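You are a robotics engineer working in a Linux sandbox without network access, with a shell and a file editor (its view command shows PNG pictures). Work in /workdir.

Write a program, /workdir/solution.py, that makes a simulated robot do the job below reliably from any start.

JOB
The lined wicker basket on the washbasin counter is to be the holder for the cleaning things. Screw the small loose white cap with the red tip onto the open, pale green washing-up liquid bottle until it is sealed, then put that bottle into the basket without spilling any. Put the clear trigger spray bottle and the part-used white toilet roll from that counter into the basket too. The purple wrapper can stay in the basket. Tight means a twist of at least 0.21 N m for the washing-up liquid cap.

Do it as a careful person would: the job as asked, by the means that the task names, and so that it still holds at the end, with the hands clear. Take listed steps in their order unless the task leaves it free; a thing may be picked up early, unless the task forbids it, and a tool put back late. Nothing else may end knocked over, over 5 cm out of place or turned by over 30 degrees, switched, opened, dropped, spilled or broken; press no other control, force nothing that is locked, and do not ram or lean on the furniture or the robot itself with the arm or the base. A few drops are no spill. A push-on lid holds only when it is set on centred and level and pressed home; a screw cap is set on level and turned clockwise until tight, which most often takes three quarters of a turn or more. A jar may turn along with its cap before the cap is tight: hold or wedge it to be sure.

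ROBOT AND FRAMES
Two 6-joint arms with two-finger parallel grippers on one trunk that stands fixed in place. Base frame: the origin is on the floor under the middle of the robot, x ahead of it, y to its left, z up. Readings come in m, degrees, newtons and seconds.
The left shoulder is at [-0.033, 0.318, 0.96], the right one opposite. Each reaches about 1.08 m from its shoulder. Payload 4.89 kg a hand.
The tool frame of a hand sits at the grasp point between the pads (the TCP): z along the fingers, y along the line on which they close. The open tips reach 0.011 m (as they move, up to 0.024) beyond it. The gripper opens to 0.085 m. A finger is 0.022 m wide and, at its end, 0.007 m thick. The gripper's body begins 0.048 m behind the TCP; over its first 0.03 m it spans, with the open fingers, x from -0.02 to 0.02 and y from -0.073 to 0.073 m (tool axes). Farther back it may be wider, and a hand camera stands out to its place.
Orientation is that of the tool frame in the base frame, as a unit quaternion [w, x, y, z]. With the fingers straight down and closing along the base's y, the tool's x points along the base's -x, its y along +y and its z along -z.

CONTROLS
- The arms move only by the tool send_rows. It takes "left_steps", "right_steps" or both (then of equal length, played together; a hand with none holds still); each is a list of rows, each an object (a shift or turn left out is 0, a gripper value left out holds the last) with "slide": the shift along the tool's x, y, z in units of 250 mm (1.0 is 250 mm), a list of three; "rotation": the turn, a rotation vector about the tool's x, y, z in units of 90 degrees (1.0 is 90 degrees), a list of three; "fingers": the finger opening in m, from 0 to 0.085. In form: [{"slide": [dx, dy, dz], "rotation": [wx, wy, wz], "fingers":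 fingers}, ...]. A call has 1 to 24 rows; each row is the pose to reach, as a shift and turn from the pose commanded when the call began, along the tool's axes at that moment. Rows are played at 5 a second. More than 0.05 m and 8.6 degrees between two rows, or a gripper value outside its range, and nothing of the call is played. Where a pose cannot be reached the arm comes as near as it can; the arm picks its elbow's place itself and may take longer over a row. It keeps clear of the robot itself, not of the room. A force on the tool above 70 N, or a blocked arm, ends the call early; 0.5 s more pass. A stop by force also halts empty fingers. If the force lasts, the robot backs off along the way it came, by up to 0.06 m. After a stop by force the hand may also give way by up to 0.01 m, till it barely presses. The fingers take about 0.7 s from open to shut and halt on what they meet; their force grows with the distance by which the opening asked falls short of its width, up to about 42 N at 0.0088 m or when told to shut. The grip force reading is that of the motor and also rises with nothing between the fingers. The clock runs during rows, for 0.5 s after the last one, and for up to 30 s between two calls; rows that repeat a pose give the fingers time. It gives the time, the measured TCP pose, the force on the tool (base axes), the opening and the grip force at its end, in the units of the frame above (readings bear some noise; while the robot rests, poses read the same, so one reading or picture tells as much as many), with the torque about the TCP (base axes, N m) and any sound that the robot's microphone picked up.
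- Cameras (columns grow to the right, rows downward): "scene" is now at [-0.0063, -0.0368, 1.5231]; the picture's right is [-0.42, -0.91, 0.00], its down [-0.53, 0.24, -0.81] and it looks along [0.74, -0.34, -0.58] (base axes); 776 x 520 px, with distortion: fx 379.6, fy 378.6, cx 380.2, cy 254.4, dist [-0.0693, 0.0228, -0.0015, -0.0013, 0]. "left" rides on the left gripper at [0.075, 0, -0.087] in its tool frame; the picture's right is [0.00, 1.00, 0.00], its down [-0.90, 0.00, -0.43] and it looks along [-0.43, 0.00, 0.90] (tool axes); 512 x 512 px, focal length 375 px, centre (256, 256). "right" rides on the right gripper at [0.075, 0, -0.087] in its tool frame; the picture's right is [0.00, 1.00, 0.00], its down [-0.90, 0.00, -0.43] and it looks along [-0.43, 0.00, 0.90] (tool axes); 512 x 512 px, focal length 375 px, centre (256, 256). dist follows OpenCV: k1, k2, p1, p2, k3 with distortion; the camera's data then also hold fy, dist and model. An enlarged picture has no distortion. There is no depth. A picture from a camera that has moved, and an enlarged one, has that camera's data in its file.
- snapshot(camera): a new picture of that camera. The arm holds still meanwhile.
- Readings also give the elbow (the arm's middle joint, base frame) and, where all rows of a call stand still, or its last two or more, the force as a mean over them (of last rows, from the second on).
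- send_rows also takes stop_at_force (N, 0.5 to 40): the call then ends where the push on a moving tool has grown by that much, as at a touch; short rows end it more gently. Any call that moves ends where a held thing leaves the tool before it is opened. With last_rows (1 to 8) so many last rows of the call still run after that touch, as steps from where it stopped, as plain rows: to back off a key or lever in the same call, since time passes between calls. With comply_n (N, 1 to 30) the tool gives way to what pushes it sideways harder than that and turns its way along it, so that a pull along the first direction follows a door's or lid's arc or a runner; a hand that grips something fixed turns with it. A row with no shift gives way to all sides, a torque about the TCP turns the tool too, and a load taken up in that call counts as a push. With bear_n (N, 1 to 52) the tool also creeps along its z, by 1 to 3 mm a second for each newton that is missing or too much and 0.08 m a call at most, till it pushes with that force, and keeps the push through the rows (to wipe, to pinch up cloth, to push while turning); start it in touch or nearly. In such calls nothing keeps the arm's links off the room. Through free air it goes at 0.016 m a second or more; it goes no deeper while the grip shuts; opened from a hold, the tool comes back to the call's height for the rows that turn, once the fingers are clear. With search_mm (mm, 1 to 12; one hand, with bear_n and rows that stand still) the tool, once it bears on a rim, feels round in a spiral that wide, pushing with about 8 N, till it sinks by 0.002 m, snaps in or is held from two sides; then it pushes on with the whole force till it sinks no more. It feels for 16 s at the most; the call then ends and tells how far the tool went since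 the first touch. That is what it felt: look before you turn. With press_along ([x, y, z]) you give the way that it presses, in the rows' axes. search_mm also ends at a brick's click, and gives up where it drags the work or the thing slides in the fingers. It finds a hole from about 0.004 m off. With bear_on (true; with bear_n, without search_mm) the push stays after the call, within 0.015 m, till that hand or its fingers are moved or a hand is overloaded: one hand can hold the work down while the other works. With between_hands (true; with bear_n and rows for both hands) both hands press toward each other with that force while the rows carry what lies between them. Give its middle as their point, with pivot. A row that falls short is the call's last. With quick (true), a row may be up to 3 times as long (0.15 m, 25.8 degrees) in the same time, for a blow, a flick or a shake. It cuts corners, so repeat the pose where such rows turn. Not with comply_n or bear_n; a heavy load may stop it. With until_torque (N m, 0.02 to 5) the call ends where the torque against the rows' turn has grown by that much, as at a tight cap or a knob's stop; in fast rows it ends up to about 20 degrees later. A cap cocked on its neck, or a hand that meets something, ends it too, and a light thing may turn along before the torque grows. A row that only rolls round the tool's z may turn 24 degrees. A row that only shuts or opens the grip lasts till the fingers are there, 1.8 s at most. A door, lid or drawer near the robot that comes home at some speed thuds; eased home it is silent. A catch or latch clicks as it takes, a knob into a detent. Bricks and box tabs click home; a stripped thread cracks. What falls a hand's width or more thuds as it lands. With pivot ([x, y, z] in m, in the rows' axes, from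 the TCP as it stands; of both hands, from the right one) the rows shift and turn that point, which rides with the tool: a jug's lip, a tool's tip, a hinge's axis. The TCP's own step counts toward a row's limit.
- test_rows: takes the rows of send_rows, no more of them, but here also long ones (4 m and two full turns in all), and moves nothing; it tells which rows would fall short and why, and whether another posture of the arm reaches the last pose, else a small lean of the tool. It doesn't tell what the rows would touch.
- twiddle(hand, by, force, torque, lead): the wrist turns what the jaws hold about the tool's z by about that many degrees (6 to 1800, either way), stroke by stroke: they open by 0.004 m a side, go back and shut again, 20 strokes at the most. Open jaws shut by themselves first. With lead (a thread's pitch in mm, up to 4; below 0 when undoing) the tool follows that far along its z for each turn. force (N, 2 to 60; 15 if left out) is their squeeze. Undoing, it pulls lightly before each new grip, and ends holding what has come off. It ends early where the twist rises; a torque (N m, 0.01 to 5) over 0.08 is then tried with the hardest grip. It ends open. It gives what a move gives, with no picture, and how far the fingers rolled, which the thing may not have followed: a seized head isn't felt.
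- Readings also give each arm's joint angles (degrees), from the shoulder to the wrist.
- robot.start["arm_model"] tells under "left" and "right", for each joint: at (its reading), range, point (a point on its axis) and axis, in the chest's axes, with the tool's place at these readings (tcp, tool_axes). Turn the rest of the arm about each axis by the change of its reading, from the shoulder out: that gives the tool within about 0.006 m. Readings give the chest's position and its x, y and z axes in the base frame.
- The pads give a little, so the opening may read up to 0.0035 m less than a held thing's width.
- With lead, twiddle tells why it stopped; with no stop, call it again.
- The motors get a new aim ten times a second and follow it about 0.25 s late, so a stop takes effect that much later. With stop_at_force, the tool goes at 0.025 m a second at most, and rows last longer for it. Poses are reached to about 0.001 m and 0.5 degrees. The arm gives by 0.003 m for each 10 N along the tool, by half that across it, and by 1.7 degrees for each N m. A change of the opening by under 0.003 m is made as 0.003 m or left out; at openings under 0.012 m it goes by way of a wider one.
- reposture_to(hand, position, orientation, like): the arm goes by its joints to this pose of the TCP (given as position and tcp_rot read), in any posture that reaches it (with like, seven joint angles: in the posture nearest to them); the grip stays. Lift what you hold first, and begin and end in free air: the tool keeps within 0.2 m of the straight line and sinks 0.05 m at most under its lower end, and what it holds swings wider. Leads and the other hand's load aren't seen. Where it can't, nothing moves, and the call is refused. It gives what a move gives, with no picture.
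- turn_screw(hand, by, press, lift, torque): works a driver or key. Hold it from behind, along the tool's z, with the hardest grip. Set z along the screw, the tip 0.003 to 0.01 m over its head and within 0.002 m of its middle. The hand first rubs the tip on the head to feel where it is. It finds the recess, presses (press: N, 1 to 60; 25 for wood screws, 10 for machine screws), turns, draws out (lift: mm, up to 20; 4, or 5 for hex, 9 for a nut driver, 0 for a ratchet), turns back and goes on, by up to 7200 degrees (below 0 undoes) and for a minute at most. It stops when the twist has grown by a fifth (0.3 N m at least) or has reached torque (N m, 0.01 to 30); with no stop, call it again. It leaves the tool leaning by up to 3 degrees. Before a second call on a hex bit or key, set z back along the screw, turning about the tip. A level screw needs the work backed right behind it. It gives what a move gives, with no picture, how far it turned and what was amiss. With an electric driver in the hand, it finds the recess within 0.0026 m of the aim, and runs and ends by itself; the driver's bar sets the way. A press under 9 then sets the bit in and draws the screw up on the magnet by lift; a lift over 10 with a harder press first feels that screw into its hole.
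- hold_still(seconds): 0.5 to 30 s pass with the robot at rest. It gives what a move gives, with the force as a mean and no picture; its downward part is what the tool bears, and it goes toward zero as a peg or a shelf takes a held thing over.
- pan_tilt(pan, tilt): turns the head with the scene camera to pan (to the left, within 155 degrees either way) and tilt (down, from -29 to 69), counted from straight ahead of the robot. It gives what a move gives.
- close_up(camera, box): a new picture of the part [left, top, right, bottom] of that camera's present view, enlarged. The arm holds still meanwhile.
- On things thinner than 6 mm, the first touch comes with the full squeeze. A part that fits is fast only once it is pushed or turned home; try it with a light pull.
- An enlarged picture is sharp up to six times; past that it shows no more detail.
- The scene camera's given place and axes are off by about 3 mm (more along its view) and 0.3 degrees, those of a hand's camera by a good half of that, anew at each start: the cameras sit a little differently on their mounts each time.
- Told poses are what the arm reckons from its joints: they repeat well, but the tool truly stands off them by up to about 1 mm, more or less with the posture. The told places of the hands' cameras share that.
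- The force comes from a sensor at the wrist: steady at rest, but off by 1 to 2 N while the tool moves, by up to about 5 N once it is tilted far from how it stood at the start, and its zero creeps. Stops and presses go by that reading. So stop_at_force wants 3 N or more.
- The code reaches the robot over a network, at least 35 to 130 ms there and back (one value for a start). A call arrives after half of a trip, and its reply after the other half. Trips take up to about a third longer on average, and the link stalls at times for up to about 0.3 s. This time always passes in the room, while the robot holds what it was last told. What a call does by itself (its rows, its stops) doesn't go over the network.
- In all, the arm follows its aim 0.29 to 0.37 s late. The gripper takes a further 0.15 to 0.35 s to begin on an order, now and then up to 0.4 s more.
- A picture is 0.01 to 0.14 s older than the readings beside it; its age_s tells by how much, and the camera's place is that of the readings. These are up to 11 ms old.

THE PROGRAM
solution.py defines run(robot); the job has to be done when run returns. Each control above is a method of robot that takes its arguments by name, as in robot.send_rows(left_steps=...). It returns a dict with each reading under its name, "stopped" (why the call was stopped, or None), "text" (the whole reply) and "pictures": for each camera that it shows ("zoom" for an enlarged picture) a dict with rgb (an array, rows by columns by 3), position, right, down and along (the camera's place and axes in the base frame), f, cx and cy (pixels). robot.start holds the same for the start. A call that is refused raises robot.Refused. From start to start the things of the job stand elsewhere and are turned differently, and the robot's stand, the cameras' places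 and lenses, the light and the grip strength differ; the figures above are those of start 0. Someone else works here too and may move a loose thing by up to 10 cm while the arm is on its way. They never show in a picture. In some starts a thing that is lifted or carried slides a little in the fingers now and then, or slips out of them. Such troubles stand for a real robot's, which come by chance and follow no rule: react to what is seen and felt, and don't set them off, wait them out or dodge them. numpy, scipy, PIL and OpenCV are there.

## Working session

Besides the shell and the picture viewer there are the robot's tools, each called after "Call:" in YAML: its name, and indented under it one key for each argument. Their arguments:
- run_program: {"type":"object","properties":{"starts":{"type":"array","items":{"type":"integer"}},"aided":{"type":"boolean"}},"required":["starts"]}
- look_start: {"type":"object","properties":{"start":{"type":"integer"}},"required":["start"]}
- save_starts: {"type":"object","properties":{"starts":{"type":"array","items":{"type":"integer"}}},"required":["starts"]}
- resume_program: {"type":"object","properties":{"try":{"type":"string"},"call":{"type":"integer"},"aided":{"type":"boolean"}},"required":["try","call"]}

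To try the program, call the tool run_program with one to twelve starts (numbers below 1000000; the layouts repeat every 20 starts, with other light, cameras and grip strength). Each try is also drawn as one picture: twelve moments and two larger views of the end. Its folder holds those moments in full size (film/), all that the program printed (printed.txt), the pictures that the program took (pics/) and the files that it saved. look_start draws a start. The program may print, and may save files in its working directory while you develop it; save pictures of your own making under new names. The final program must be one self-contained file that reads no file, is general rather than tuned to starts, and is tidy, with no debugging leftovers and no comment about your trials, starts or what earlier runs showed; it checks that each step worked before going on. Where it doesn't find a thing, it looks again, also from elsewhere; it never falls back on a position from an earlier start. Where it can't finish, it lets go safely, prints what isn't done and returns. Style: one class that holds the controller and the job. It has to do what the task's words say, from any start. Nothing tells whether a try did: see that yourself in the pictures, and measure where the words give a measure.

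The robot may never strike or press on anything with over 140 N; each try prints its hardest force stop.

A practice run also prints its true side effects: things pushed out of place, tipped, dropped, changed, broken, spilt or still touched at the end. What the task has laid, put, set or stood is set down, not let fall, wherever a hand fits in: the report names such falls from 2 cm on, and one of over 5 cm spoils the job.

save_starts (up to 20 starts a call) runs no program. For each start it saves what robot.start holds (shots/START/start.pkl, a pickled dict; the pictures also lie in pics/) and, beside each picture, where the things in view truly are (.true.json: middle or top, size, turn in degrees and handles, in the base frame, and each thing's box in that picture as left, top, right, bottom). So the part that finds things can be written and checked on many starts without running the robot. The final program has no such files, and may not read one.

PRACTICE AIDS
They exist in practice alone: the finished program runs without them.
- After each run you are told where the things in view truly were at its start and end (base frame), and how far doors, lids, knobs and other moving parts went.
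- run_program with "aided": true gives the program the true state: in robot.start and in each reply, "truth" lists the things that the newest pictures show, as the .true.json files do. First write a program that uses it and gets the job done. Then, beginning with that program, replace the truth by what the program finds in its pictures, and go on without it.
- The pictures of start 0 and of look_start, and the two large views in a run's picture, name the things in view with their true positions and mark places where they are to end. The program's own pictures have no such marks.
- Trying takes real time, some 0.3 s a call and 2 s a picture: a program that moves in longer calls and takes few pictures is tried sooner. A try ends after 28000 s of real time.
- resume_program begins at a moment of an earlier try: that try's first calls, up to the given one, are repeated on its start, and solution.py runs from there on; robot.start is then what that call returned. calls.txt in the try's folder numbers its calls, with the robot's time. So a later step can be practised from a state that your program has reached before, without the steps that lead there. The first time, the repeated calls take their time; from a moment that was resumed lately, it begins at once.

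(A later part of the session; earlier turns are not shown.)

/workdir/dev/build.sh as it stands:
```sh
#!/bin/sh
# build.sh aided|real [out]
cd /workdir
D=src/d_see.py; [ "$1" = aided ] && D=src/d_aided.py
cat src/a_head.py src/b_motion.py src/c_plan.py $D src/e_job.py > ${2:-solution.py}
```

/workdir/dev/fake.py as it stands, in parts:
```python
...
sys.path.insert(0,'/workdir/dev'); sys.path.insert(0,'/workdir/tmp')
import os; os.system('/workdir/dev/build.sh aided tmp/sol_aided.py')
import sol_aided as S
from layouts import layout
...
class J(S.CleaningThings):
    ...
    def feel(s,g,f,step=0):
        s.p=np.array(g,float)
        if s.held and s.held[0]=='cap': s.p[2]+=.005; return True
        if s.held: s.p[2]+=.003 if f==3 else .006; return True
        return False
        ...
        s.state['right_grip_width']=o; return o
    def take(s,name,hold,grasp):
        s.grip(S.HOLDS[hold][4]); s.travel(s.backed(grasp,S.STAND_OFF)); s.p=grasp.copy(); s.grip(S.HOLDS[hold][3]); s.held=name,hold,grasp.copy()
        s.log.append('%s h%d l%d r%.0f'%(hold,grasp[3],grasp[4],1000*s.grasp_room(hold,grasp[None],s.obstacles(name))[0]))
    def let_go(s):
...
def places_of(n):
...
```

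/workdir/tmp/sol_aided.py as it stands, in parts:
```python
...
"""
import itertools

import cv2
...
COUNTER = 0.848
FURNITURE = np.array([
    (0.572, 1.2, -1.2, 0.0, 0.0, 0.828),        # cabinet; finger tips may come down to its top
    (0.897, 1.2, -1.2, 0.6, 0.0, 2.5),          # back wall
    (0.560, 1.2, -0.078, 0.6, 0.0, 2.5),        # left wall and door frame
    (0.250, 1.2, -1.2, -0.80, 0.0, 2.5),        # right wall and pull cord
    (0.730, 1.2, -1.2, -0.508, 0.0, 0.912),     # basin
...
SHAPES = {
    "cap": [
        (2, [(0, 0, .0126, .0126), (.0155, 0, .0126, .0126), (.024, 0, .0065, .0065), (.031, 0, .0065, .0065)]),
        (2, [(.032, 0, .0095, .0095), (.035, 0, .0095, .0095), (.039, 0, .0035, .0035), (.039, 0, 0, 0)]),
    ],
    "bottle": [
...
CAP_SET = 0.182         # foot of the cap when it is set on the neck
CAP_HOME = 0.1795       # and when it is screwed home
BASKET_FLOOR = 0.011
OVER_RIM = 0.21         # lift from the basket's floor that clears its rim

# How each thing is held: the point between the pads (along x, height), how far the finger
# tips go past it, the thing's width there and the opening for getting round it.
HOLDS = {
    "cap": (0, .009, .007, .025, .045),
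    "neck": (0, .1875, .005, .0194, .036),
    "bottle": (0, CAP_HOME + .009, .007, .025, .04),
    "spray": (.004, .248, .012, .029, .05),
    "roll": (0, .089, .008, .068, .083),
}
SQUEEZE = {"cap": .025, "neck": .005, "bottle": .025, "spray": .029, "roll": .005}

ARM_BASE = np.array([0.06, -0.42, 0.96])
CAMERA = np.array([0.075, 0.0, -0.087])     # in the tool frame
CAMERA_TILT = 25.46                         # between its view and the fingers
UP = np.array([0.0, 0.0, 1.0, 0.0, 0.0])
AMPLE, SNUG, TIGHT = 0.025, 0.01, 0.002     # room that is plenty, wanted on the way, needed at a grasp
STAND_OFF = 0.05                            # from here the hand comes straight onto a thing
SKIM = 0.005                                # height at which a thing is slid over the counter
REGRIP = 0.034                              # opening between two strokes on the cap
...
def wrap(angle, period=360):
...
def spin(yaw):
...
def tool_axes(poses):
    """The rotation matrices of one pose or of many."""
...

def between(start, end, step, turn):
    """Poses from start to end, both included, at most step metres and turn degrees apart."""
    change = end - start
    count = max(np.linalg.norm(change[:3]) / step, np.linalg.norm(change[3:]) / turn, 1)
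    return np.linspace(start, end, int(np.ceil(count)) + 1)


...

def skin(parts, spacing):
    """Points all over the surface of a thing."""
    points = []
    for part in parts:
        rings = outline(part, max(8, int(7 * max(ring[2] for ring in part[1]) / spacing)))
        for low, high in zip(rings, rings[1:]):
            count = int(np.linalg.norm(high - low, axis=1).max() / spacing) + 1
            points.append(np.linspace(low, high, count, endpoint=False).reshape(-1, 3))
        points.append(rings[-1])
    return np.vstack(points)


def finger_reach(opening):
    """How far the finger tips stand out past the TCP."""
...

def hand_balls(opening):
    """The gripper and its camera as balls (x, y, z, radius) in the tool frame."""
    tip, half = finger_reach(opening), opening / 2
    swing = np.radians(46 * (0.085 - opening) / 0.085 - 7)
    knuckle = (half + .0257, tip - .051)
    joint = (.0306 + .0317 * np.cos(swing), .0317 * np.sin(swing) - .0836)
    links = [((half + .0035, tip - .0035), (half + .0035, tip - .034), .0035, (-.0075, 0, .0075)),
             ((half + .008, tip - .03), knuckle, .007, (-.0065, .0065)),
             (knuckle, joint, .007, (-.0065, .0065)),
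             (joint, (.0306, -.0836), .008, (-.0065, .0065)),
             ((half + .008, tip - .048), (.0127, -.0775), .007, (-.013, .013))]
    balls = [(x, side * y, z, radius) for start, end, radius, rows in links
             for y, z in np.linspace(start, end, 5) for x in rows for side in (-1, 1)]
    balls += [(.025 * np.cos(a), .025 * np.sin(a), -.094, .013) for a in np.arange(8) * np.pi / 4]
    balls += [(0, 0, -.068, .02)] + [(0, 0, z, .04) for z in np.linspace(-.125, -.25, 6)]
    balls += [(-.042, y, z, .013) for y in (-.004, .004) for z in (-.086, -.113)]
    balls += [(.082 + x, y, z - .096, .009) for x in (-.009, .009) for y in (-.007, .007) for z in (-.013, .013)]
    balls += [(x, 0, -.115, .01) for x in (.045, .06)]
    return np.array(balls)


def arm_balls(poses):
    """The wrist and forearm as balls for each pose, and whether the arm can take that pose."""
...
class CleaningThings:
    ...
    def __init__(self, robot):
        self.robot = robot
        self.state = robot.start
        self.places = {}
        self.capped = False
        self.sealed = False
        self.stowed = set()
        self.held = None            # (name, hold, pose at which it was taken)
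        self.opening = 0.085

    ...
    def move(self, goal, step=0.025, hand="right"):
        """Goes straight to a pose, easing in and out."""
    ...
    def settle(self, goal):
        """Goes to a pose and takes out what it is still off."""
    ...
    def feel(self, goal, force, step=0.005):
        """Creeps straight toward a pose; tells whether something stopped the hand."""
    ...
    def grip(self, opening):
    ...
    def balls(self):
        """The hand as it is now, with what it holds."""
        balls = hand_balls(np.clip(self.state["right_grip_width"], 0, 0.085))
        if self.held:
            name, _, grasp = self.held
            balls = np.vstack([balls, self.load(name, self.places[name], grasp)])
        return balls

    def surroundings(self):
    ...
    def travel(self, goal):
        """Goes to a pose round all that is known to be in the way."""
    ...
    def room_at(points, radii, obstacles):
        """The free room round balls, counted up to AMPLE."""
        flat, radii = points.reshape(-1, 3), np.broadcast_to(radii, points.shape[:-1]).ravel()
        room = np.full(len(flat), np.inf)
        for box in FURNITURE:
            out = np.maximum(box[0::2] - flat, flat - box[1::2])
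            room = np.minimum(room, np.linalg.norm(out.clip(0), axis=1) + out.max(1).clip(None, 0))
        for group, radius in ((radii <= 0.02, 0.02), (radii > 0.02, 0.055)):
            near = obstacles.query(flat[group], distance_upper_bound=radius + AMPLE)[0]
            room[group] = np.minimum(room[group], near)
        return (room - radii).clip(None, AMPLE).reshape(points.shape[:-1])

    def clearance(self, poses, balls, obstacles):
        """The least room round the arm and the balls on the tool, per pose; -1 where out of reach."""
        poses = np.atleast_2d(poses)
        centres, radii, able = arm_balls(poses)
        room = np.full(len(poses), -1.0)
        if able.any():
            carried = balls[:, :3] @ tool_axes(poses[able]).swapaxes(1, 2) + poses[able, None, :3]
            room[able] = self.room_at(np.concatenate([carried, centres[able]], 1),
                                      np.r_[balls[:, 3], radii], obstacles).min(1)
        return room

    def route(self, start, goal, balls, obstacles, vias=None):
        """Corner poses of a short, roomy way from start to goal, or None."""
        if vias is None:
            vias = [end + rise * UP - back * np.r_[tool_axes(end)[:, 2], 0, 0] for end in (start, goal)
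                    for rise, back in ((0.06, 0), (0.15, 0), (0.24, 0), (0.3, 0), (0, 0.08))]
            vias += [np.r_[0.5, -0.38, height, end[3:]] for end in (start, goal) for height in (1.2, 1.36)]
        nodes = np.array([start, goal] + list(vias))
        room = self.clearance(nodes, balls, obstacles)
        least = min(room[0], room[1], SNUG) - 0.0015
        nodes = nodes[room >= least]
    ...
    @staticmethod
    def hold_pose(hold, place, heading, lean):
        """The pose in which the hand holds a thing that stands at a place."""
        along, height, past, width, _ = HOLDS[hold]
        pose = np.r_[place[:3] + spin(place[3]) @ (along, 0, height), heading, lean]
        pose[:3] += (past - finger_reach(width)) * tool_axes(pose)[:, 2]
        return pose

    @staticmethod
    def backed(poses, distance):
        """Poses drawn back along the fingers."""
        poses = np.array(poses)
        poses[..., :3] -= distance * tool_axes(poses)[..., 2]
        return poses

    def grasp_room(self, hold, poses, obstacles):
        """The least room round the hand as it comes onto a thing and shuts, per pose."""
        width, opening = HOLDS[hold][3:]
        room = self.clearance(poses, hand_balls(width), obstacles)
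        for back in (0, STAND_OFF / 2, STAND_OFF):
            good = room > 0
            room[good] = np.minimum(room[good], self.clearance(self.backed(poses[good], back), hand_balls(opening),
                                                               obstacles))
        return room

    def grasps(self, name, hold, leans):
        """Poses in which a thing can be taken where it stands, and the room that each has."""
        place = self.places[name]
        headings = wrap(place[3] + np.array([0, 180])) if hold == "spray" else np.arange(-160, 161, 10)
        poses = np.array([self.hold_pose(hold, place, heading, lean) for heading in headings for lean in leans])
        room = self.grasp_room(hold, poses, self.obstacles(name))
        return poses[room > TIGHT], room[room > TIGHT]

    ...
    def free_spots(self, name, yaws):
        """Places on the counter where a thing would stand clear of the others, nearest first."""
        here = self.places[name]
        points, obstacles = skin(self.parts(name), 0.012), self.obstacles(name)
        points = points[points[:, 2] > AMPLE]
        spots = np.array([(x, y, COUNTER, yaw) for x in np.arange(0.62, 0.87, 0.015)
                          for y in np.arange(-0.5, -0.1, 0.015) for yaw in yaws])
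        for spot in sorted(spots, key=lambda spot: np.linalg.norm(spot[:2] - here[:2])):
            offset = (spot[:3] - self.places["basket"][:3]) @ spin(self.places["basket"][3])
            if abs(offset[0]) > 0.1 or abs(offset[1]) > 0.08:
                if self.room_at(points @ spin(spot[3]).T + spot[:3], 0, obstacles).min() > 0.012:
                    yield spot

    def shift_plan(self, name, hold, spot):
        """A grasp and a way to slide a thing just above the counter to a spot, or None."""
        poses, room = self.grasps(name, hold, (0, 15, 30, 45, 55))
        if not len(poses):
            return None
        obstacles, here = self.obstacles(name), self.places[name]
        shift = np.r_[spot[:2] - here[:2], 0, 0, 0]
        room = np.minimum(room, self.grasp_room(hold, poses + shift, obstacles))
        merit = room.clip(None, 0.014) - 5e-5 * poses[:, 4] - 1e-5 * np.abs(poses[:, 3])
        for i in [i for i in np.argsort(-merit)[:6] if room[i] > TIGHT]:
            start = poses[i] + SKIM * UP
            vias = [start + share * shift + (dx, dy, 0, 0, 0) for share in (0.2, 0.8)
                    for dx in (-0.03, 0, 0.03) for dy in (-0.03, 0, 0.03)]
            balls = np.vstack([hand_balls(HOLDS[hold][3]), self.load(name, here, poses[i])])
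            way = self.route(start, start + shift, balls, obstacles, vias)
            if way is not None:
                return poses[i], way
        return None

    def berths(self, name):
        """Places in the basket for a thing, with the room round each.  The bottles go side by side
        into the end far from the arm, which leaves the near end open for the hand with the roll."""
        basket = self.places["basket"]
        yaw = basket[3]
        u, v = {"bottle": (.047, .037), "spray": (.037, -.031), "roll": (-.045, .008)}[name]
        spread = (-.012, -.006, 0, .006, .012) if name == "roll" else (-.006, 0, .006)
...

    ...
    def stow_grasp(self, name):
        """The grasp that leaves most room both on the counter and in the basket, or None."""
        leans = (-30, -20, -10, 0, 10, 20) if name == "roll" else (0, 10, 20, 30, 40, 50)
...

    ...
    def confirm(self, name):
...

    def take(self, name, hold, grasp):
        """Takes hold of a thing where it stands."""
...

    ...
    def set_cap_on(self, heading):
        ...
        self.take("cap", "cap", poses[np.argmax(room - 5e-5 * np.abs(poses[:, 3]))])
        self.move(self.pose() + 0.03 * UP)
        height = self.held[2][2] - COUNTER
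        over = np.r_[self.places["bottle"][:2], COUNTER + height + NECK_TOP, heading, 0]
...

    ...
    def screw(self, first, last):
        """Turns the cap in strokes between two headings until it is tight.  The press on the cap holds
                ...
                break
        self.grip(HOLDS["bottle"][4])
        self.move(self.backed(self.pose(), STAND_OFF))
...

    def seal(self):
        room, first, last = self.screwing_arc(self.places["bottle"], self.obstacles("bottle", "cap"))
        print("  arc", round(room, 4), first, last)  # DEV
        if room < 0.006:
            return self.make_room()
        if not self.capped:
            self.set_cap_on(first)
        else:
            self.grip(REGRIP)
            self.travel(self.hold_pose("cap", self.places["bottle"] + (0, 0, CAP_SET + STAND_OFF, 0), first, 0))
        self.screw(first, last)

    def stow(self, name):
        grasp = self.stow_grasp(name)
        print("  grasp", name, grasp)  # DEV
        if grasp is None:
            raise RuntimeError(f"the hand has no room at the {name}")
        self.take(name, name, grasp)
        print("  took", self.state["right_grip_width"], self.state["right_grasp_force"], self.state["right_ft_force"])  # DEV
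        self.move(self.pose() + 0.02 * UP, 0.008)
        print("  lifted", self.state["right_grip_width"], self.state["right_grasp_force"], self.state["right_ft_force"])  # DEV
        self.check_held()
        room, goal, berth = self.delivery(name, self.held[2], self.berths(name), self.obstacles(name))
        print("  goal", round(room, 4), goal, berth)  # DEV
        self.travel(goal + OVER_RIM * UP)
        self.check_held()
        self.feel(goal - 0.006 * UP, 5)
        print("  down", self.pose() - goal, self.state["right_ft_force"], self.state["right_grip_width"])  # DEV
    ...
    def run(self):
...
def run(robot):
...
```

```bash
cd /workdir && python3 - <<'E'
import re
s=open('src/a_head.py').read()
s=s.replace('import itertools\n','import functools\nimport itertools\n')
s=s.replace('''def skin(parts, spacing):
    """Points all over the surface of a thing."""
    points = []
    for part in parts:
''','''@functools.lru_cache(None)
def skin(shape, spacing):
    """Points all over the surface of a shape."""
    points = []
    for part in SHAPES[shape]:
''')
s=s.replace('''BASKET_FLOOR = 0.011
''','''BASKET_FLOOR = 0.011
''').replace('''
# How each thing is held''','''SHAPES["capped bottle"] = SHAPES["bottle"] + [
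    (squareness, [(z + CAP_HOME, x, a, b) for z, x, a, b in rings]) for squareness, rings in SHAPES["cap"]]

# How each shape is held''')
i=s.index('HOLDS = {'); k=s.index('\nARM_BASE')
s=s[:i]+'''HOLDS = {
    "cap": (0, .009, .007, .025, .045),
    "bottle": (0, .1875, .005, .0194, .036),
    "capped bottle": (0, CAP_HOME + .009, .007, .025, .04),
    "spray": (.004, .248, .012, .029, .05),
    "roll": (0, .09, .007, .068, .082),
}
SQUEEZE = {"cap": .025, "bottle": .005, "capped bottle": .025, "spray": .029, "roll": .005}
'''+s[k:]
open('src/a_head.py','w').write(s)
E
cat > src/c_plan.py <<'E'
    # ------------------------------------------------------------------ planning

    def shape(self, name):
        return "capped bottle" if name == "bottle" and self.capped else name

    def surface(self, name, place, spacing=0.012, above=0.0):
        """Points on a thing that stands at a place, from some height on."""
        points = skin(self.shape(name), spacing)
        return points[points[:, 2] >= above] @ spin(place[3]).T + place[:3]

    def obstacles(self, *without):
        return cKDTree(np.vstack([self.surface(name, place, 0.004) for name, place in self.places.items()
                                  if name not in without]))

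    def load(self, name, grasp):
        """A thing taken at a grasp, as balls in the tool frame, less the foot that it may stand on."""
        points = self.surface(name, self.places[name], above=0.008)
        return np.column_stack([(points - grasp[:3]) @ tool_axes(grasp), np.zeros(len(points))])

    @staticmethod
    def room_at(points, radii, obstacles):
        """The free room round balls, counted up to AMPLE."""
        flat, radii = points.reshape(-1, 3), np.broadcast_to(radii, points.shape[:-1]).ravel()
        room = np.full(len(flat), np.inf)
        for box in FURNITURE:
            out = np.maximum(box[0::2] - flat, flat - box[1::2])
            room = np.minimum(room, np.linalg.norm(out.clip(0), axis=1) + out.max(1).clip(None, 0))
        for group, radius in ((radii <= 0.02, 0.02), (radii > 0.02, 0.055)):
            near = obstacles.query(flat[group], distance_upper_bound=radius + AMPLE)[0]
            room[group] = np.minimum(room[group], near)
        return (room - radii).clip(None, AMPLE).reshape(points.shape[:-1])

    def clearance(self, poses, balls, obstacles):
        """The least room round the arm and the balls on the tool, per pose; -1 where out of reach."""
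        poses = np.atleast_2d(poses)
        centres, radii, able = arm_balls(poses)
        room = np.full(len(poses), -1.0)
        if able.any():
            carried = balls[:, :3] @ tool_axes(poses[able]).swapaxes(1, 2) + poses[able, None, :3]
            room[able] = self.room_at(np.concatenate([carried, centres[able]], 1),
                                      np.r_[balls[:, 3], radii], obstacles).min(1)
        return room

    def route(self, start, goal, balls, obstacles, vias=None):
        """Corner poses of a short, roomy way from start to goal, or None."""
        if vias is None:
            vias = [backed(end, back) + rise * UP for end in (start, goal)
                    for rise, back in ((0.06, 0), (0.15, 0), (0.24, 0), (0.3, 0), (0, 0.08))]
            vias += [np.r_[0.5, -0.38, height, end[3:]] for end in (start, goal) for height in (1.2, 1.36)]
        nodes = np.array([start, goal] + list(vias))
        room = self.clearance(nodes, balls, obstacles)
        least = min(room[0], room[1], SNUG) - 0.0015
        nodes = nodes[room >= least]
        unchecked = set(itertools.combinations(range(len(nodes)), 2))
        cost = np.zeros((len(nodes), len(nodes)))
        for i, j in unchecked:
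            cost[i, j] = 0.02 + np.linalg.norm((nodes[i] - nodes[j]) * (1, 1, 1, 0.002, 0.002))
        while True:
            lengths, before = shortest_path(cost, directed=False, indices=1, return_predecessors=True)
            if np.isinf(lengths[0]):
                return None
            way = [0]
            while way[-1] != 1:
                way.append(before[way[-1]])
            fresh = unchecked & {(min(pair), max(pair)) for pair in zip(way, way[1:])}
            if not fresh:
                return nodes[way]
            unchecked -= fresh
            for i, j in fresh:
                room = self.clearance(between(nodes[i], nodes[j], 0.008, 4), balls, obstacles)
                crowding = ((1 - room / AMPLE) ** 2).sum()
                cost[i, j] = cost[i, j] + 0.1 * crowding if room.min() >= least else 0

    def grasp_room(self, name, poses, obstacles):
        """The least room round the hand as it comes onto a thing and shuts, per pose."""
        width, opening = HOLDS[self.shape(name)][3:]
        room = self.clearance(poses, hand_balls(opening), obstacles)
        for back, gap in ((0, width), (STAND_OFF / 2, opening), (STAND_OFF, opening)):
            good = room > 0
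            room[good] = np.minimum(room[good], self.clearance(backed(poses[good], back), hand_balls(gap), obstacles))
        return room

    def grasps(self, name, leans):
        """Poses in which a thing can be taken where it stands and the room that each has, best first."""
        place = self.places[name]
        headings = wrap(place[3] + np.array([0, 180])) if name == "spray" else np.arange(-160, 161, 10)
        poses = np.array([hold_pose(self.shape(name), place, heading, lean) for heading in headings for lean in leans])
        room = self.grasp_room(name, poses, self.obstacles(name))
        order = [i for i in np.argsort(-merit(poses, room)) if room[i] > TIGHT]
        return poses[order], room[order]

    def cap_grasp(self):
        poses, room = self.grasps("cap", (0,))
        return poses[0] if len(poses) and room[0] > 0.004 else None

    def screwing_arc(self, least=0.006):
        """The first and last heading of a stroke on the cap that has the least room or more, or None."""
        headings = np.arange(160, -161, -10)
        seat = self.places["bottle"] + (0, 0, CAP_HOME - 0.003, 0)
        poses = np.array([hold_pose("cap", seat, heading, 0) for heading in headings])
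        balls, obstacles = hand_balls(REGRIP), self.obstacles("bottle", "cap")
        room = np.minimum(self.clearance(poses, balls, obstacles), self.clearance(poses + 0.03 * UP, balls, obstacles))
        arcs = [(min(room[i:i + n + 1].min(), 0.012) + 6e-4 * n - 2e-6 * abs(headings[i] + headings[i + n]),
                 headings[i], headings[i + n])
                for n in range(5, 10) for i in range(len(headings) - n) if room[i:i + n + 1].min() >= least]
        return max(arcs)[1:] if arcs else None

    def free_spots(self, name):
        """Places on the counter where a thing would stand clear of the others, nearest first."""
        here, basket, obstacles = self.places[name], self.places["basket"], self.obstacles(name)
        spots = [np.array([x, y, COUNTER, here[3]]) for x in np.arange(0.615, 0.87, 0.015)
                 for y in np.arange(-0.51, -0.1, 0.015)]
        for spot in sorted(spots, key=lambda spot: np.linalg.norm(spot[:2] - here[:2])):
            if (np.abs((spot[:3] - basket[:3]) @ spin(basket[3]))[:2] > (0.1, 0.08)).any():
                if self.room_at(self.surface(name, spot), 0, obstacles).min() > 0.012:
                    yield spot

    def slide_plan(self, name, grasps, spot, least):
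        """A grasp and a way to slide a thing just above the counter to a spot, or None."""
        obstacles, (poses, room) = self.obstacles(name), grasps
        shift = np.r_[spot[:2] - self.places[name][:2], 0, 0, 0]
        room = np.minimum(room, self.grasp_room(name, poses + shift, obstacles))
        for i in [i for i in np.argsort(-merit(poses, room)) if room[i] >= least][:3]:
            start = poses[i] + SKIM * UP
            vias = [start + share * shift + (dx, dy, 0, 0, 0) for share in (0.2, 0.8)
                    for dx in (-0.025, 0, 0.025) for dy in (-0.025, 0, 0.025)]
            balls = np.vstack([hand_balls(HOLDS[self.shape(name)][3]), self.load(name, poses[i])])
            way = self.route(start, start + shift, balls, obstacles, vias)
            if way is not None:
                return name, poses[i], way
        return None

    def rearrangement(self, name, ready, least):
        """A plan to slide a thing to where ready() holds, or None."""
        here = self.places[name]
        poses, room = self.grasps(name, (0, 10, 20, 30, 45))
        grasps, tries = (poses[room >= least], room[room >= least]), 0
        for spot in self.free_spots(name) if len(grasps[0]) else ():
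            self.places[name] = spot
            helps = ready()
            self.places[name] = here
            if helps:
                plan, tries = self.slide_plan(name, grasps, spot, least), tries + 1
                if plan or tries == 8:
                    return plan
        return None

    def berths(self, name):
        """Places in the basket for a thing, with the room round each.  The bottles go side by side
        into the end far from the arm, which leaves the near end open for the hand with the roll."""
        basket, obstacles = self.places["basket"], self.obstacles(name)
        u, v = {"bottle": (.047, .037), "spray": (.037, -.031), "roll": (-.048, 0)}[name]
        places, rooms = [], []
        for yaw in (basket[3],) if name == "roll" else (basket[3], basket[3] + 180):
            offsets = sorted(itertools.product((0, -.006, .006), repeat=2), key=np.linalg.norm)
            spots = [np.r_[basket[:3] + spin(basket[3]) @ (u + du, v + dv, BASKET_FLOOR)
                           - spin(yaw) @ (SHAPES[name][0][1][0][1], 0, 0), yaw] for du, dv in offsets]
            room = np.array([self.room_at(self.surface(name, spot, above=0.012), 0, obstacles).min() for spot in spots])
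            for i in range(len(spots)) if name == "roll" else [np.argmax(room.clip(None, 0.011))]:
                turns = np.arange(0, 360, 5) if name == "roll" else (0, -6, 6)
                places += [spots[i] + (0, 0, 0, turn) for turn in turns]
                rooms += [room[i] - 2e-4 * abs(turn) * (name != "roll") for turn in turns]
        return np.array(places), np.array(rooms)

    def delivery(self, name, grasp, berths, obstacles):
        """The best pose for setting a thing that was taken at a grasp into a berth, and its room."""
        here, (places, room) = self.places[name], berths
        offset = (grasp[:3] - here[:3]) @ spin(here[3])
        poses = np.array([np.r_[place[:3] + spin(place[3]) @ offset, wrap(grasp[3] + place[3] - here[3]), grasp[4]]
                          for place in places])
        room = np.where(arm_balls(poses + OVER_RIM * UP)[2], room + 0.004, -1)
        balls = hand_balls(HOLDS[self.shape(name)][3] + RELEASE)
        for rise in (0, 0.025, 0.05, OVER_RIM):
            good = room > 0
            room[good] = np.minimum(room[good], self.clearance(poses[good] + rise * UP, balls, obstacles))
        best = np.argmax(room - 1e-5 * np.abs(poses[:, 3]))
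        return poses[best], room[best]

    def stow_grasp(self, name):
        """The grasp that leaves most room both on the counter and in the basket, or None."""
        poses, room = self.grasps(name, (-10, 0, 10) if name == "roll" else (0, 10, 20, 30, 40, 50))
        berths, obstacles = self.berths(name), self.obstacles(name)
        best, choice, tried = 0, None, set()
        for pose, worth in zip(poses, merit(poses, room)):
            if worth > best and (name != "roll" or pose[4] not in tried):
                tried.add(pose[4])
                worth = min(worth, self.delivery(name, pose, berths, obstacles)[1])
                if worth > best:
                    best, choice = worth, pose
        return choice

E
python3 - <<'E'
s=open('/workdir/src/a_head.py').read()
s=s.replace('''def hand_balls(opening):''','''def hold_pose(shape, place, heading, lean):
    """The pose in which the hand holds a shape that stands at a place."""
    along, height, past, width, _ = HOLDS[shape]
    return backed(np.r_[place[:3] + spin(place[3]) @ (along, 0, height), heading, lean], finger_reach(width) - past)


def merit(poses, room):
    """Room counts until there is enough of it; then the plainer pose is the better."""
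    return room.clip(None, 0.015) - 3e-5 * np.abs(poses[:, 4]) - 1e-5 * np.abs(poses[:, 3])


def hand_balls(opening):''')
s=s.replace('''def between(start''','''def backed(poses, distance):
    """Poses drawn back along the fingers."""
    poses = np.array(poses, float)
    poses[..., :3] -= distance * tool_axes(poses)[..., 2]
    return poses


def between(start''')
s=s.replace('''TWIST =''','''RELEASE = 0.009                             # how much wider than a thing the fingers open to leave it
TWIST =''')
open('/workdir/src/a_head.py','w').write(s)
s=open('/workdir/src/b_motion.py').read()
s=s.replace('''            name, _, grasp = self.held
            balls = np.vstack([balls, self.load(name, self.places[name], grasp)])''','''            balls = np.vstack([balls, self.load(*self.held)])''').replace("# (name, hold, pose at which it was taken)","# the name of a thing and the pose at which it was taken")
open('/workdir/src/b_motion.py','w').write(s)
s=open('/workdir/src/e_job.py').read()
i=s.index('    def take('); k=s.index('        self.move(self.pose() + 0.03 * UP)\n        height')
s=s[:i]+'''    def take(self, name, grasp):
        """Takes hold of a thing where it stands."""
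        width, opening = HOLDS[self.shape(name)][3:]
        self.grip(opening)
        self.travel(backed(grasp, STAND_OFF))
        self.confirm(name)
        if self.feel(grasp, 5):
            self.move(backed(grasp, STAND_OFF))
            raise RuntimeError(f"the fingers met something on their way onto the {name}")
        self.settle(grasp)
        if abs(self.grip(width - SQUEEZE[self.shape(name)]) - width) > 0.006:
            self.grip(opening)
            self.move(backed(grasp, STAND_OFF))
            raise RuntimeError(f"the fingers missed the {name}")
        self.held = name, self.pose()

    def check_held(self):
        name = self.held[0]
        if self.state["right_grip_width"] < HOLDS[self.shape(name)][3] - 0.006:
            self.held = None
            raise RuntimeError(f"the {name} has slipped out of the fingers")

    def let_go(self):
        """Opens the fingers round the thing that has been set down and notes where it is now."""
        name, grasp = self.held
        pose, place = self.pose(), self.places[name]
        turn = pose[3] - grasp[3]
        self.places[name] = np.r_[pose[:3] + spin(turn) @ (place[:3] - grasp[:3]), place[3] + turn]
        self.grip(HOLDS[self.shape(name)][3] + RELEASE)
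        self.held = None

    def slide(self, name, grasp, way):
        """Moves a thing just above the counter along a way."""
        self.take(name, grasp)
        for corner in way:
            self.move(corner, 0.008)
            self.check_held()
        self.feel(way[-1] - (SKIM + 0.003) * UP, 3, 0.002)
        self.let_go()
        self.grip(HOLDS[self.shape(name)][4])
        self.move(backed(self.pose(), STAND_OFF))

    def make_room(self, name, ready):
        """Slides a thing to where ready() holds; or else first one that is in the way of that."""
        def plans(least):
            yield self.rearrangement(name, ready, least)
            for other in ("spray", "roll", "bottle"):
                if other != name and other not in self.stowed:
                    place = self.places.pop(other)
                    in_the_way = opens_up(least)
                    self.places[other] = place
                    if in_the_way:
                        yield self.rearrangement(other, lambda: spares_cap() and opens_up(least), least)

        def opens_up(least):
            return ready() or self.rearrangement(name, ready, least)

        def spares_cap():
            return self.capped or name == "cap" or self.cap_grasp() is not None

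        plan = next(filter(None, itertools.chain(plans(0.008), plans(0.003))), None)
        if plan is None:
            raise RuntimeError(f"the hand has no room at the {name}")
        self.slide(*plan)

    # ------------------------------------------------------------------ the job

    def set_cap_on(self, heading):
        """Takes the cap and lowers it onto the neck, trying round about while it lands on the rim."""
        self.take("cap", self.cap_grasp())
'''+s[k:]
s=s.replace('self.held[2]','self.held[1]').replace('self.hold_pose(','hold_pose(').replace('self.backed(','backed(').replace('HOLDS["bottle"][4]','HOLDS["capped bottle"][4]')
i=s.index('    def seal('); k=s.index('        print("  took"')
s=s[:i]+'''    def seal(self):
        if not self.capped and self.cap_grasp() is None:
            return self.make_room("cap", lambda: self.cap_grasp() is not None)
        arc = self.screwing_arc()
        print("  arc", arc)  # DEV
        if arc is None:
            return self.make_room("bottle", lambda: self.screwing_arc(0.01))
        if not self.capped:
            self.set_cap_on(arc[0])
        else:
            self.grip(REGRIP)
            self.travel(hold_pose("cap", self.places["bottle"] + (0, 0, CAP_SET + STAND_OFF, 0), arc[0], 0))
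        self.screw(*arc)

    def stow(self, name):
        grasp = self.stow_grasp(name)
        print("  grasp", name, grasp)  # DEV
        if grasp is None:
            return self.make_room(name, lambda: len(self.grasps(name, (10, 30))[0]) and self.stow_grasp(name) is not None)
        self.take(name, grasp)
'''+s[k:]
s=s.replace('room, goal, berth = self.delivery','goal, room = self.delivery').replace('round(room, 4), goal, berth)','round(room, 4), goal)')
open('/workdir/src/e_job.py','w').write(s)
s=open('/workdir/dev/fake.py').read()
s=s.replace("def take(s,name,hold,grasp):\n","def take(s,name,grasp):\n        hold=s.shape(name)\n").replace('s.backed(','S.backed(').replace('s.held=name,hold,grasp.copy()','s.held=name,grasp.copy()').replace('s.grasp_room(hold,','s.grasp_room(name,')
s=s.replace("import os; os.system('/workdir/dev/build.sh aided tmp/sol_aided.py')\n","")
open('/workdir/dev/fake.py','w').write(s)
E
pkill -f fake.py; dev/build.sh aided tmp/sol_aided.py; (timeout 550 python3 dev/fake.py 0 1 2 3 4 5 7 > tmp/f1.txt 2>&1 &) ; timeout 550 python3 dev/fake.py 6 8 9 11 14 15 17 19; sleep 10; cat tmp/f1.txt
```

```text
6 16s 3 spray h14 l0 r25 > h14 r25 at [ 0.735 -0.45 ] | bottle h-30 l20 r15 > h-30 r13 at [ 0.825 -0.375] | cap h50 l0 r10 | arc 50..-20 | capped bottle h-40 l20 r18 > h35 r20 | spray h14 l20 r25 > h-13 r25 | roll h0 l10 r25 > h-29 r3 
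8 5s 3 cap h-40 l0 r21 | arc 110..20 | capped bottle h-60 l30 r21 > h73 r24 | spray h14 l30 r25 > h3 r25 | roll h0 l10 r25 > h-12 r3 
9 8s 3 spray h14 l0 r25 > h14 r25 at [ 0.75 -0.45] | bottle h-30 l20 r8 > h-30 r15 at [ 0.825 -0.375] | cap h-40 l0 r8 | arc 50..0 | capped bottle h20 l10 r18 > h3 r18 | spray h14 l20 r25 > h0 r25 | roll h20 l10 r19 > h13 r2 
11 5s 3 bottle h0 l10 r22 > h0 r25 at [ 0.825 -0.345] | cap h-30 l0 r9 | arc 50..-40 | capped bottle h-10 l20 r18 > h74 r25 | spray h18 l20 r25 > h1 r25 | roll h0 l10 r24 > h-12 r2 
0 5s 3 cap h-10 l0 r16 | arc 50..-40 | capped bottle h10 l10 r25 > h-34 r18 | spray h5 l20 r25 > h0 r25 | roll h60 l10 r14 > h14 r2 
Traceback (most recent call last):
  File "/workdir/dev/fake.py", line 40, in <module>
    for n in map(int,sys.argv[1:]): trial(places_of(n),n)
                                    ~~~~~^^^^^^^^^^^^^^^^
  File "/workdir/dev/fake.py", line 38, in trial
    j.run(); print(tag,'%.0fs'%(time.time()-t),len(j.stowed),' | '.join(j.log),set(out) or '',flush=True)
    ~~~~~^^
  File "/workdir/tmp/sol_aided.py", line 678, in run
    self.survey()
    ~~~~~~~~~~~^^
  File "/workdir/dev/fake.py", line 29, in survey
    def survey(s): s.travel(np.array([0.55,-0.36,1.28,0,17.]))
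                   ~~~~~~~~^^^^^^^^^^^^^^^^^^^^^^^^^^^^^^^^^^^
  File "/workdir/tmp/sol_aided.py", line 282, in travel
    raise RuntimeError("there is no clear way for the hand")
RuntimeError: there is no clear way for the handTraceback (most recent call last):
  File "/workdir/dev/fake.py", line 40, in <module>
    for n in map(int,sys.argv[1:]): trial(places_of(n),n)
                                    ~~~~~^^^^^^^^^^^^^^^^
  File "/workdir/dev/fake.py", line 38, in trial
    j.run(); print(tag,'%.0fs'%(time.time()-t),len(j.stowed),' | '.join(j.log),set(out) or '',flush=True)
    ~~~~~^^
  File "/workdir/tmp/sol_aided.py", line 678, in run
    self.survey()
    ~~~~~~~~~~~^^
  File "/workdir/dev/fake.py", line 29, in survey
    def survey(s): s.travel(np.array([0.55,-0.36,1.28,0,17.]))
                   ~~~~~~~~^^^^^^^^^^^^^^^^^^^^^^^^^^^^^^^^^^^
  File "/workdir/tmp/sol_aided.py", line 282, in travel
    raise RuntimeError("there is no clear way for the hand")
RuntimeError: there is no clear way for the hand
```

```bash
cd /workdir && cat > tmp/dbg.py <<'E'
import sys; sys.path.insert(0,'/workdir/dev')
from fake import *
j=J(places_of(int(sys.argv[1])))
try: j.run()
except RuntimeError as e:
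    print(e,j.log,j.p,j.held,j.places)
    b=j.balls(); ob=j.surroundings()
    for dz in (0,.02,.04,.06,.1,.15): print(dz,j.clearance(j.p+dz*S.UP,b,ob),j.clearance(S.backed(j.p,dz),b,ob))
if 'roll' in j.stowed:
    p=j.p-.06*S.UP; b=j.balls(); ob=j.obstacles('roll'); bk=j.places['basket']
    for dz in (0,.025,.05):
        q=p+dz*S.UP; pts=b[:,:3]@S.tool_axes(q).T+q[:3]; r=j.room_at(pts,b[:,3],ob)
        for i in np.argsort(r)[:3]: print(dz,round(r[i]*1000,1),b[i],(pts[i]-bk[:3])@S.spin(bk[3]))
E
python3 tmp/dbg.py 14; python3 tmp/dbg.py 1;python3 tmp/dbg.py 8
```

```text
  arc None
  arc (np.int64(50), np.int64(-40))
  grasp bottle [  0.823  -0.358   1.053 -50.     10.   ]
  took 0.025 0 0
  lifted 0.025 0 0
  goal 0.0152 [ 0.751 -0.19   1.064 29.    10.   ]
Trouble: there is no clear way for the hand
Trouble: there is no clear way for the hand
Trouble: there is no clear way for the hand
Trouble: there is no clear way for the hand
Trouble: there is no clear way for the hand
Trouble: there is no clear way for the hand
there is no clear way for the hand ['bottle h-20 l20 r15 > h-20 r14 at [ 0.825 -0.36 ]', 'cap h-40 l0 r17', 'arc 50..-40', 'capped bottle h-50 l10 r23'] [  0.823  -0.358   1.073 -50.     10.   ] ('bottle', array([  0.823,  -0.358,   1.053, -50.   ,  10.   ])) {'bottle': array([  0.825,  -0.36 ,   0.848, -85.   ]), 'spray': array([  0.734,  -0.402,   0.848, -65.   ]), 'roll': array([   0.615,   -0.385,    0.848, -116.   ]), 'basket': array([ 0.707, -0.226,  0.848,  0.   ])}
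0 [0.014] [0.014]
0.02 [0.012] [0.009]
0.04 [0.011] [0.004]
0.06 [0.009] [0.001]
0.1 [0.009] [0.001]
0.15 [0.009] [0.001]
  arc None
  arc None
  arc (np.int64(50), np.int64(-40))
  grasp bottle [ 0.819 -0.45   1.053  0.    20.   ]
  took 0.025 0 0
  lifted 0.025 0 0
  goal 0.0171 [ 0.754 -0.195  1.064 88.    20.   ]
Trouble: there is no clear way for the hand
Trouble: there is no clear way for the hand
Trouble: there is no clear way for the hand
Trouble: there is no clear way for the hand
Trouble: there is no clear way for the hand
Trouble: there is no clear way for the hand
there is no clear way for the hand ['spray h75 l0 r25 > h75 r25 at [ 0.75 -0.39]', 'bottle h20 l20 r9 > h20 r11 at [ 0.825 -0.45 ]', 'cap h100 l0 r18', 'arc 50..-40', 'capped bottle h0 l20 r17'] [ 0.819 -0.45   1.073  0.    20.   ] ('bottle', array([ 0.819, -0.45 ,  1.053,  0.   , 20.   ])) {'bottle': array([  0.825,  -0.45 ,   0.848, -88.   ]), 'roll': array([  0.665,  -0.4  ,   0.848, 137.   ]), 'basket': array([ 0.707, -0.226,  0.848,  0.   ]), 'spray': array([   0.75 ,   -0.39 ,    0.848, -105.   ])}
0 [0.024] [0.024]
0.02 [0.024] [0.024]
0.04 [0.025] [0.024]
0.06 [0.025] [0.02]
0.1 [0.025] [0.01]
0.15 [0.025] [0.006]
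  arc (np.int64(110), np.int64(20))
  grasp bottle [  0.813  -0.37    1.051 -60.     30.   ]
  took 0.025 0 0
  lifted 0.025 0 0
  goal 0.0171 [ 0.816 -0.154  1.062 73.    30.   ]
  down [0. 0. 0. 0. 0.] 0 0.025
  grasp spray [ 0.748 -0.445  1.106 14.    30.   ]
  took 0.029 0 0
  lifted 0.029 0 0
  goal 0.0145 [ 0.809 -0.214  1.117  3.    30.   ]
  down [0. 0. 0. 0. 0.] 0 0.029
  grasp roll [ 0.61  -0.383  0.948  0.    10.   ]
  took 0.068 0 0
  lifted 0.068 0 0
  goal 0.0025 [  0.724  -0.187   0.959 -12.     10.   ]
  down [0. 0. 0. 0. 0.] 0 0.068
0 25.0 [-0.007 -0.042  0.011  0.004] [-0.225 -0.206  0.364]
0 25.0 [-0.007  0.042  0.011  0.004] [-0.22  -0.122  0.364]
0 25.0 [ 0.    -0.042  0.011  0.004] [-0.232 -0.205  0.362]
0.025 25.0 [-0.007 -0.042  0.011  0.004] [-0.225 -0.206  0.389]
0.025 25.0 [-0.007  0.042  0.011  0.004] [-0.22  -0.122  0.389]
0.025 25.0 [ 0.    -0.042  0.011  0.004] [-0.232 -0.205  0.387]
0.05 25.0 [-0.007 -0.042  0.011  0.004] [-0.225 -0.206  0.414]
0.05 25.0 [-0.007  0.042  0.011  0.004] [-0.22  -0.122  0.414]
0.05 25.0 [ 0.    -0.042  0.011  0.004] [-0.232 -0.205  0.412]
```

```bash
cd /workdir && python3 - <<'E'
s=open('src/c_plan.py').read()
i=s.index('    def berths(')
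s=s[:i]+'''    def berths(self, name):
        """Places in the basket for a thing, each with the room round it."""
        basket, obstacles = self.places["basket"], self.obstacles(name)
        middle, yaws = BERTHS[name]
        offsets = sorted(itertools.product((0, -.004, .004), (0, -.004, .004), (0,)), key=np.linalg.norm)
        places, rooms = [], []
        for yaw in basket[3] + np.array(yaws):
            centre = basket[:3] - spin(yaw) @ (SHAPES[name][0][1][0][1], 0, 0)
            spots = [np.r_[centre + spin(basket[3]) @ np.add(middle, offset), yaw] for offset in offsets]
            room = np.array([self.room_at(self.surface(name, spot, above=0.012), 0, obstacles).min() for spot in spots])
            if name == "roll":
                places += [spot + (0, 0, 0, turn) for spot in spots for turn in range(0, 360, 4)]
                rooms += list(np.repeat(room, 90))
            else:
                best = np.argmax(room.clip(None, 0.007))
                places.append(spots[best])
                rooms.append(room[best])
        return np.array(places), np.array(rooms)

    def delivery(self, name, grasp, berths, obstacles):
        """The best pose for setting a thing that was taken at a grasp into a berth, and its room."""
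        here, (places, room) = self.places[name], berths
        offset = (grasp[:3] - here[:3]) @ spin(here[3])
        poses = np.array([np.r_[place[:3] + spin(place[3]) @ offset, wrap(grasp[3] + place[3] - here[3]), grasp[4]]
                          for place in places])
        room = np.where(arm_balls(poses + (OVER_RIM + 0.015) * UP)[2], room + 0.006, -1)
        balls = hand_balls(HOLDS[self.shape(name)][3] + RELEASE)
        for rise in (0, 0.025, 0.05, OVER_RIM):
            good = room > 0
            room[good] = np.minimum(room[good], self.clearance(poses[good] + rise * UP, balls, obstacles))
        best = np.argmax(room - 1e-5 * np.abs(poses[:, 3]))
        return poses[best], room[best]

    def stow_grasp(self, name):
        """The grasp that leaves most room on the counter and in the basket, with a way between, or None."""
        poses, room = self.grasps(name, (-10, -5, 0, 10) if name == "roll" else (0, 10, 20, 30, 40, 50))
        berths, obstacles = self.berths(name), self.obstacles(name)
        best, choice, tried = 0, None, set()
        for pose, worth in zip(poses, merit(poses, room)):
            if worth > best and (name != "roll" or pose[4] not in tried) and arm_balls(pose[None] + 0.24 * UP)[2]:
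                tried.add(pose[4])
                goal, there = self.delivery(name, pose, berths, obstacles)
                if there > best + 0.0005:
                    balls = np.vstack([hand_balls(HOLDS[self.shape(name)][3]), self.load(name, pose)])
                    if self.route(pose + LIFT * UP, goal + OVER_RIM * UP, balls, obstacles) is not None:
                        best, choice = min(worth, there), pose
        return choice

'''
s=s.replace("for rise, back in ((0.06, 0), (0.15, 0), (0.24, 0), (0.3, 0), (0, 0.08))]","for rise, back in ((0.06, 0), (0.14, 0), (0.215, 0), (0.28, 0), (0, 0.08))]")
open('src/c_plan.py','w').write(s)
s=open('src/a_head.py').read()
s=s.replace('''BASKET_FLOOR = 0.011
''','')
s=s.replace('''
ARM_BASE =''','''
# Where each thing goes in the basket (along it, across it, height) and how it may be turned there.
# The bottles stand side by side at the far end, which leaves the near end open for the hand with the roll.
BERTHS = {
    "bottle": ((.047, .038, .011), (0, 180, -10, 10, 170, 190)),
    "spray": ((.04, -.034, .011), (180, 8)),
    "roll": ((-.049, 0, .018), (0,)),
}

ARM_BASE =''')
s=s.replace('"roll": (0, .09, .007, .068, .082)','"roll": (0, .091, .006, .068, .082)')
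s=s.replace('''SKIM =''','''LIFT = 0.02                                 # first lift of a thing, to feel that it comes along
SKIM =''')
open('src/a_head.py','w').write(s)
s=open('src/e_job.py').read()
s=s.replace("self.move(self.pose() + 0.02 * UP, 0.008)","self.move(self.pose() + LIFT * UP, 0.008)")
s=s.replace("self.feel(goal - 0.006 * UP, 5)",'self.feel(goal - (0 if name == "roll" else 0.006) * UP, 5)')
open('src/e_job.py','w').write(s)
s=open('dev/fake.py').read()
s=s.replace("if s.held: s.p[2]+=.003 if f==3 else .006; return True","if s.held: s.p[2]+=.003 if f==3 else .006*(s.held[0]!='roll'); return True")
open('dev/fake.py','w').write(s)
E
dev/build.sh aided tmp/sol_aided.py; (timeout 550 python3 dev/fake.py 0 1 2 3 4 5 7 > tmp/f1.txt 2>&1 &) ; timeout 550 python3 dev/fake.py 6 8 9 11 14 15 17 19; sleep 10; cat tmp/f1.txt
```

```text
6 19s 3 spray h14 l0 r25 > h14 r25 at [ 0.735 -0.45 ] | bottle h-30 l20 r15 > h-30 r13 at [ 0.825 -0.375] | cap h50 l0 r10 | arc 50..-20 | capped bottle h-40 l20 r18 > h35 r19 | spray h14 l20 r25 > h-13 r25 | roll h0 l-10 r25 > h11 r6 
8 9s 3 cap h-40 l0 r21 | arc 110..20 | capped bottle h-60 l30 r21 > h63 r22 | spray h14 l40 r25 > h3 r25 | roll h0 l-10 r25 > h24 r6 
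9 10s 3 spray h14 l0 r25 > h14 r25 at [ 0.75 -0.45] | bottle h-30 l20 r8 > h-30 r15 at [ 0.825 -0.375] | cap h-40 l0 r8 | arc 50..0 | capped bottle h-60 l30 r25 > h93 r25 | spray h14 l20 r25 > h0 r25 | roll h20 l10 r19 > h1 r6 
11 9s 3 bottle h0 l10 r22 > h0 r25 at [ 0.825 -0.345] | cap h-30 l0 r9 | arc 50..-40 | capped bottle h-10 l20 r18 > h70 r24 | spray h18 l30 r25 > h1 r25 | roll h0 l-10 r25 > h25 r6 
14 14s 3 bottle h-20 l20 r15 > h-20 r14 at [ 0.825 -0.36 ] | cap h-40 l0 r17 | arc 50..-40 | capped bottle h-60 l30 r19 > h35 r18 | spray h-65 l20 r25 > h8 r25 | roll h30 l10 r16 > h-2 r6 
15 8s 3 cap h30 l0 r6 | arc 110..20 | capped bottle h-50 l20 r19 > h78 r24 | spray h14 l20 r25 > h8 r25 | roll h0 l-10 r25 > h32 r6 
17 9s 3 cap h130 l0 r12 | arc 110..20 | capped bottle h-50 l20 r19 > h-9 r25 | spray h14 l40 r25 > h99 r25 | roll h20 l0 r19 > h92 r4 
19 10s 3 bottle h0 l20 r18 > h0 r25 at [ 0.825 -0.375] | cap h50 l0 r5 | arc 50..-40 | capped bottle h20 l20 r25 > h-25 r16 | spray h-8 l20 r25 > h0 r25 | roll h10 l10 r15 > h-1 r6 
0 8s 3 cap h-10 l0 r16 | arc 50..-40 | capped bottle h10 l20 r22 > h-30 r17 | spray h5 l20 r25 > h8 r25 | roll h60 l10 r14 > h-1 r6 
1 51s 3 spray h75 l0 r25 > h75 r25 at [ 0.75 -0.39] | bottle h20 l20 r9 > h20 r11 at [ 0.825 -0.45 ] | cap h100 l0 r18 | arc 50..-40 | capped bottle h40 l20 r10 > h-42 r2 | spray h75 l40 r14 > h0 r25 | roll h-30 l-10 r17 > h21 r6 
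2 27s 3 spray h14 l0 r25 > h14 r25 at [ 0.75  -0.465] | bottle h-20 l20 r12 > h-20 r21 at [ 0.825 -0.375] | cap h-40 l0 r19 | arc 50..-40 | capped bottle h-30 l30 r22 > h80 r24 | spray h14 l30 r25 > h11 r25 | roll h10 l10 r18 > h10 r6 
3 8s 3 cap h-10 l0 r16 | arc 50..-40 | capped bottle h-50 l30 r21 > h65 r25 | spray h-8 l30 r25 > h3 r25 | roll h0 l10 r18 > h-5 r6 
```

```bash
cd /workdir && cat tmp/f1.txt | tail -3; dev/build.sh aided
```

```text
2 27s 3 spray h14 l0 r25 > h14 r25 at [ 0.75  -0.465] | bottle h-20 l20 r12 > h-20 r21 at [ 0.825 -0.375] | cap h-40 l0 r19 | arc 50..-40 | capped bottle h-30 l30 r22 > h80 r24 | spray h14 l30 r25 > h11 r25 | roll h10 l10 r18 > h10 r6 
3 8s 3 cap h-10 l0 r16 | arc 50..-40 | capped bottle h-50 l30 r21 > h65 r25 | spray h-8 l30 r25 > h3 r25 | roll h0 l10 r18 > h-5 r6 
4 8s 3 cap h30 l0 r6 | arc 50..-40 | capped bottle h-60 l20 r25 > h95 r25 | spray h14 l20 r25 > h0 r25 | roll h0 l-10 r25 > h24 r6 
```

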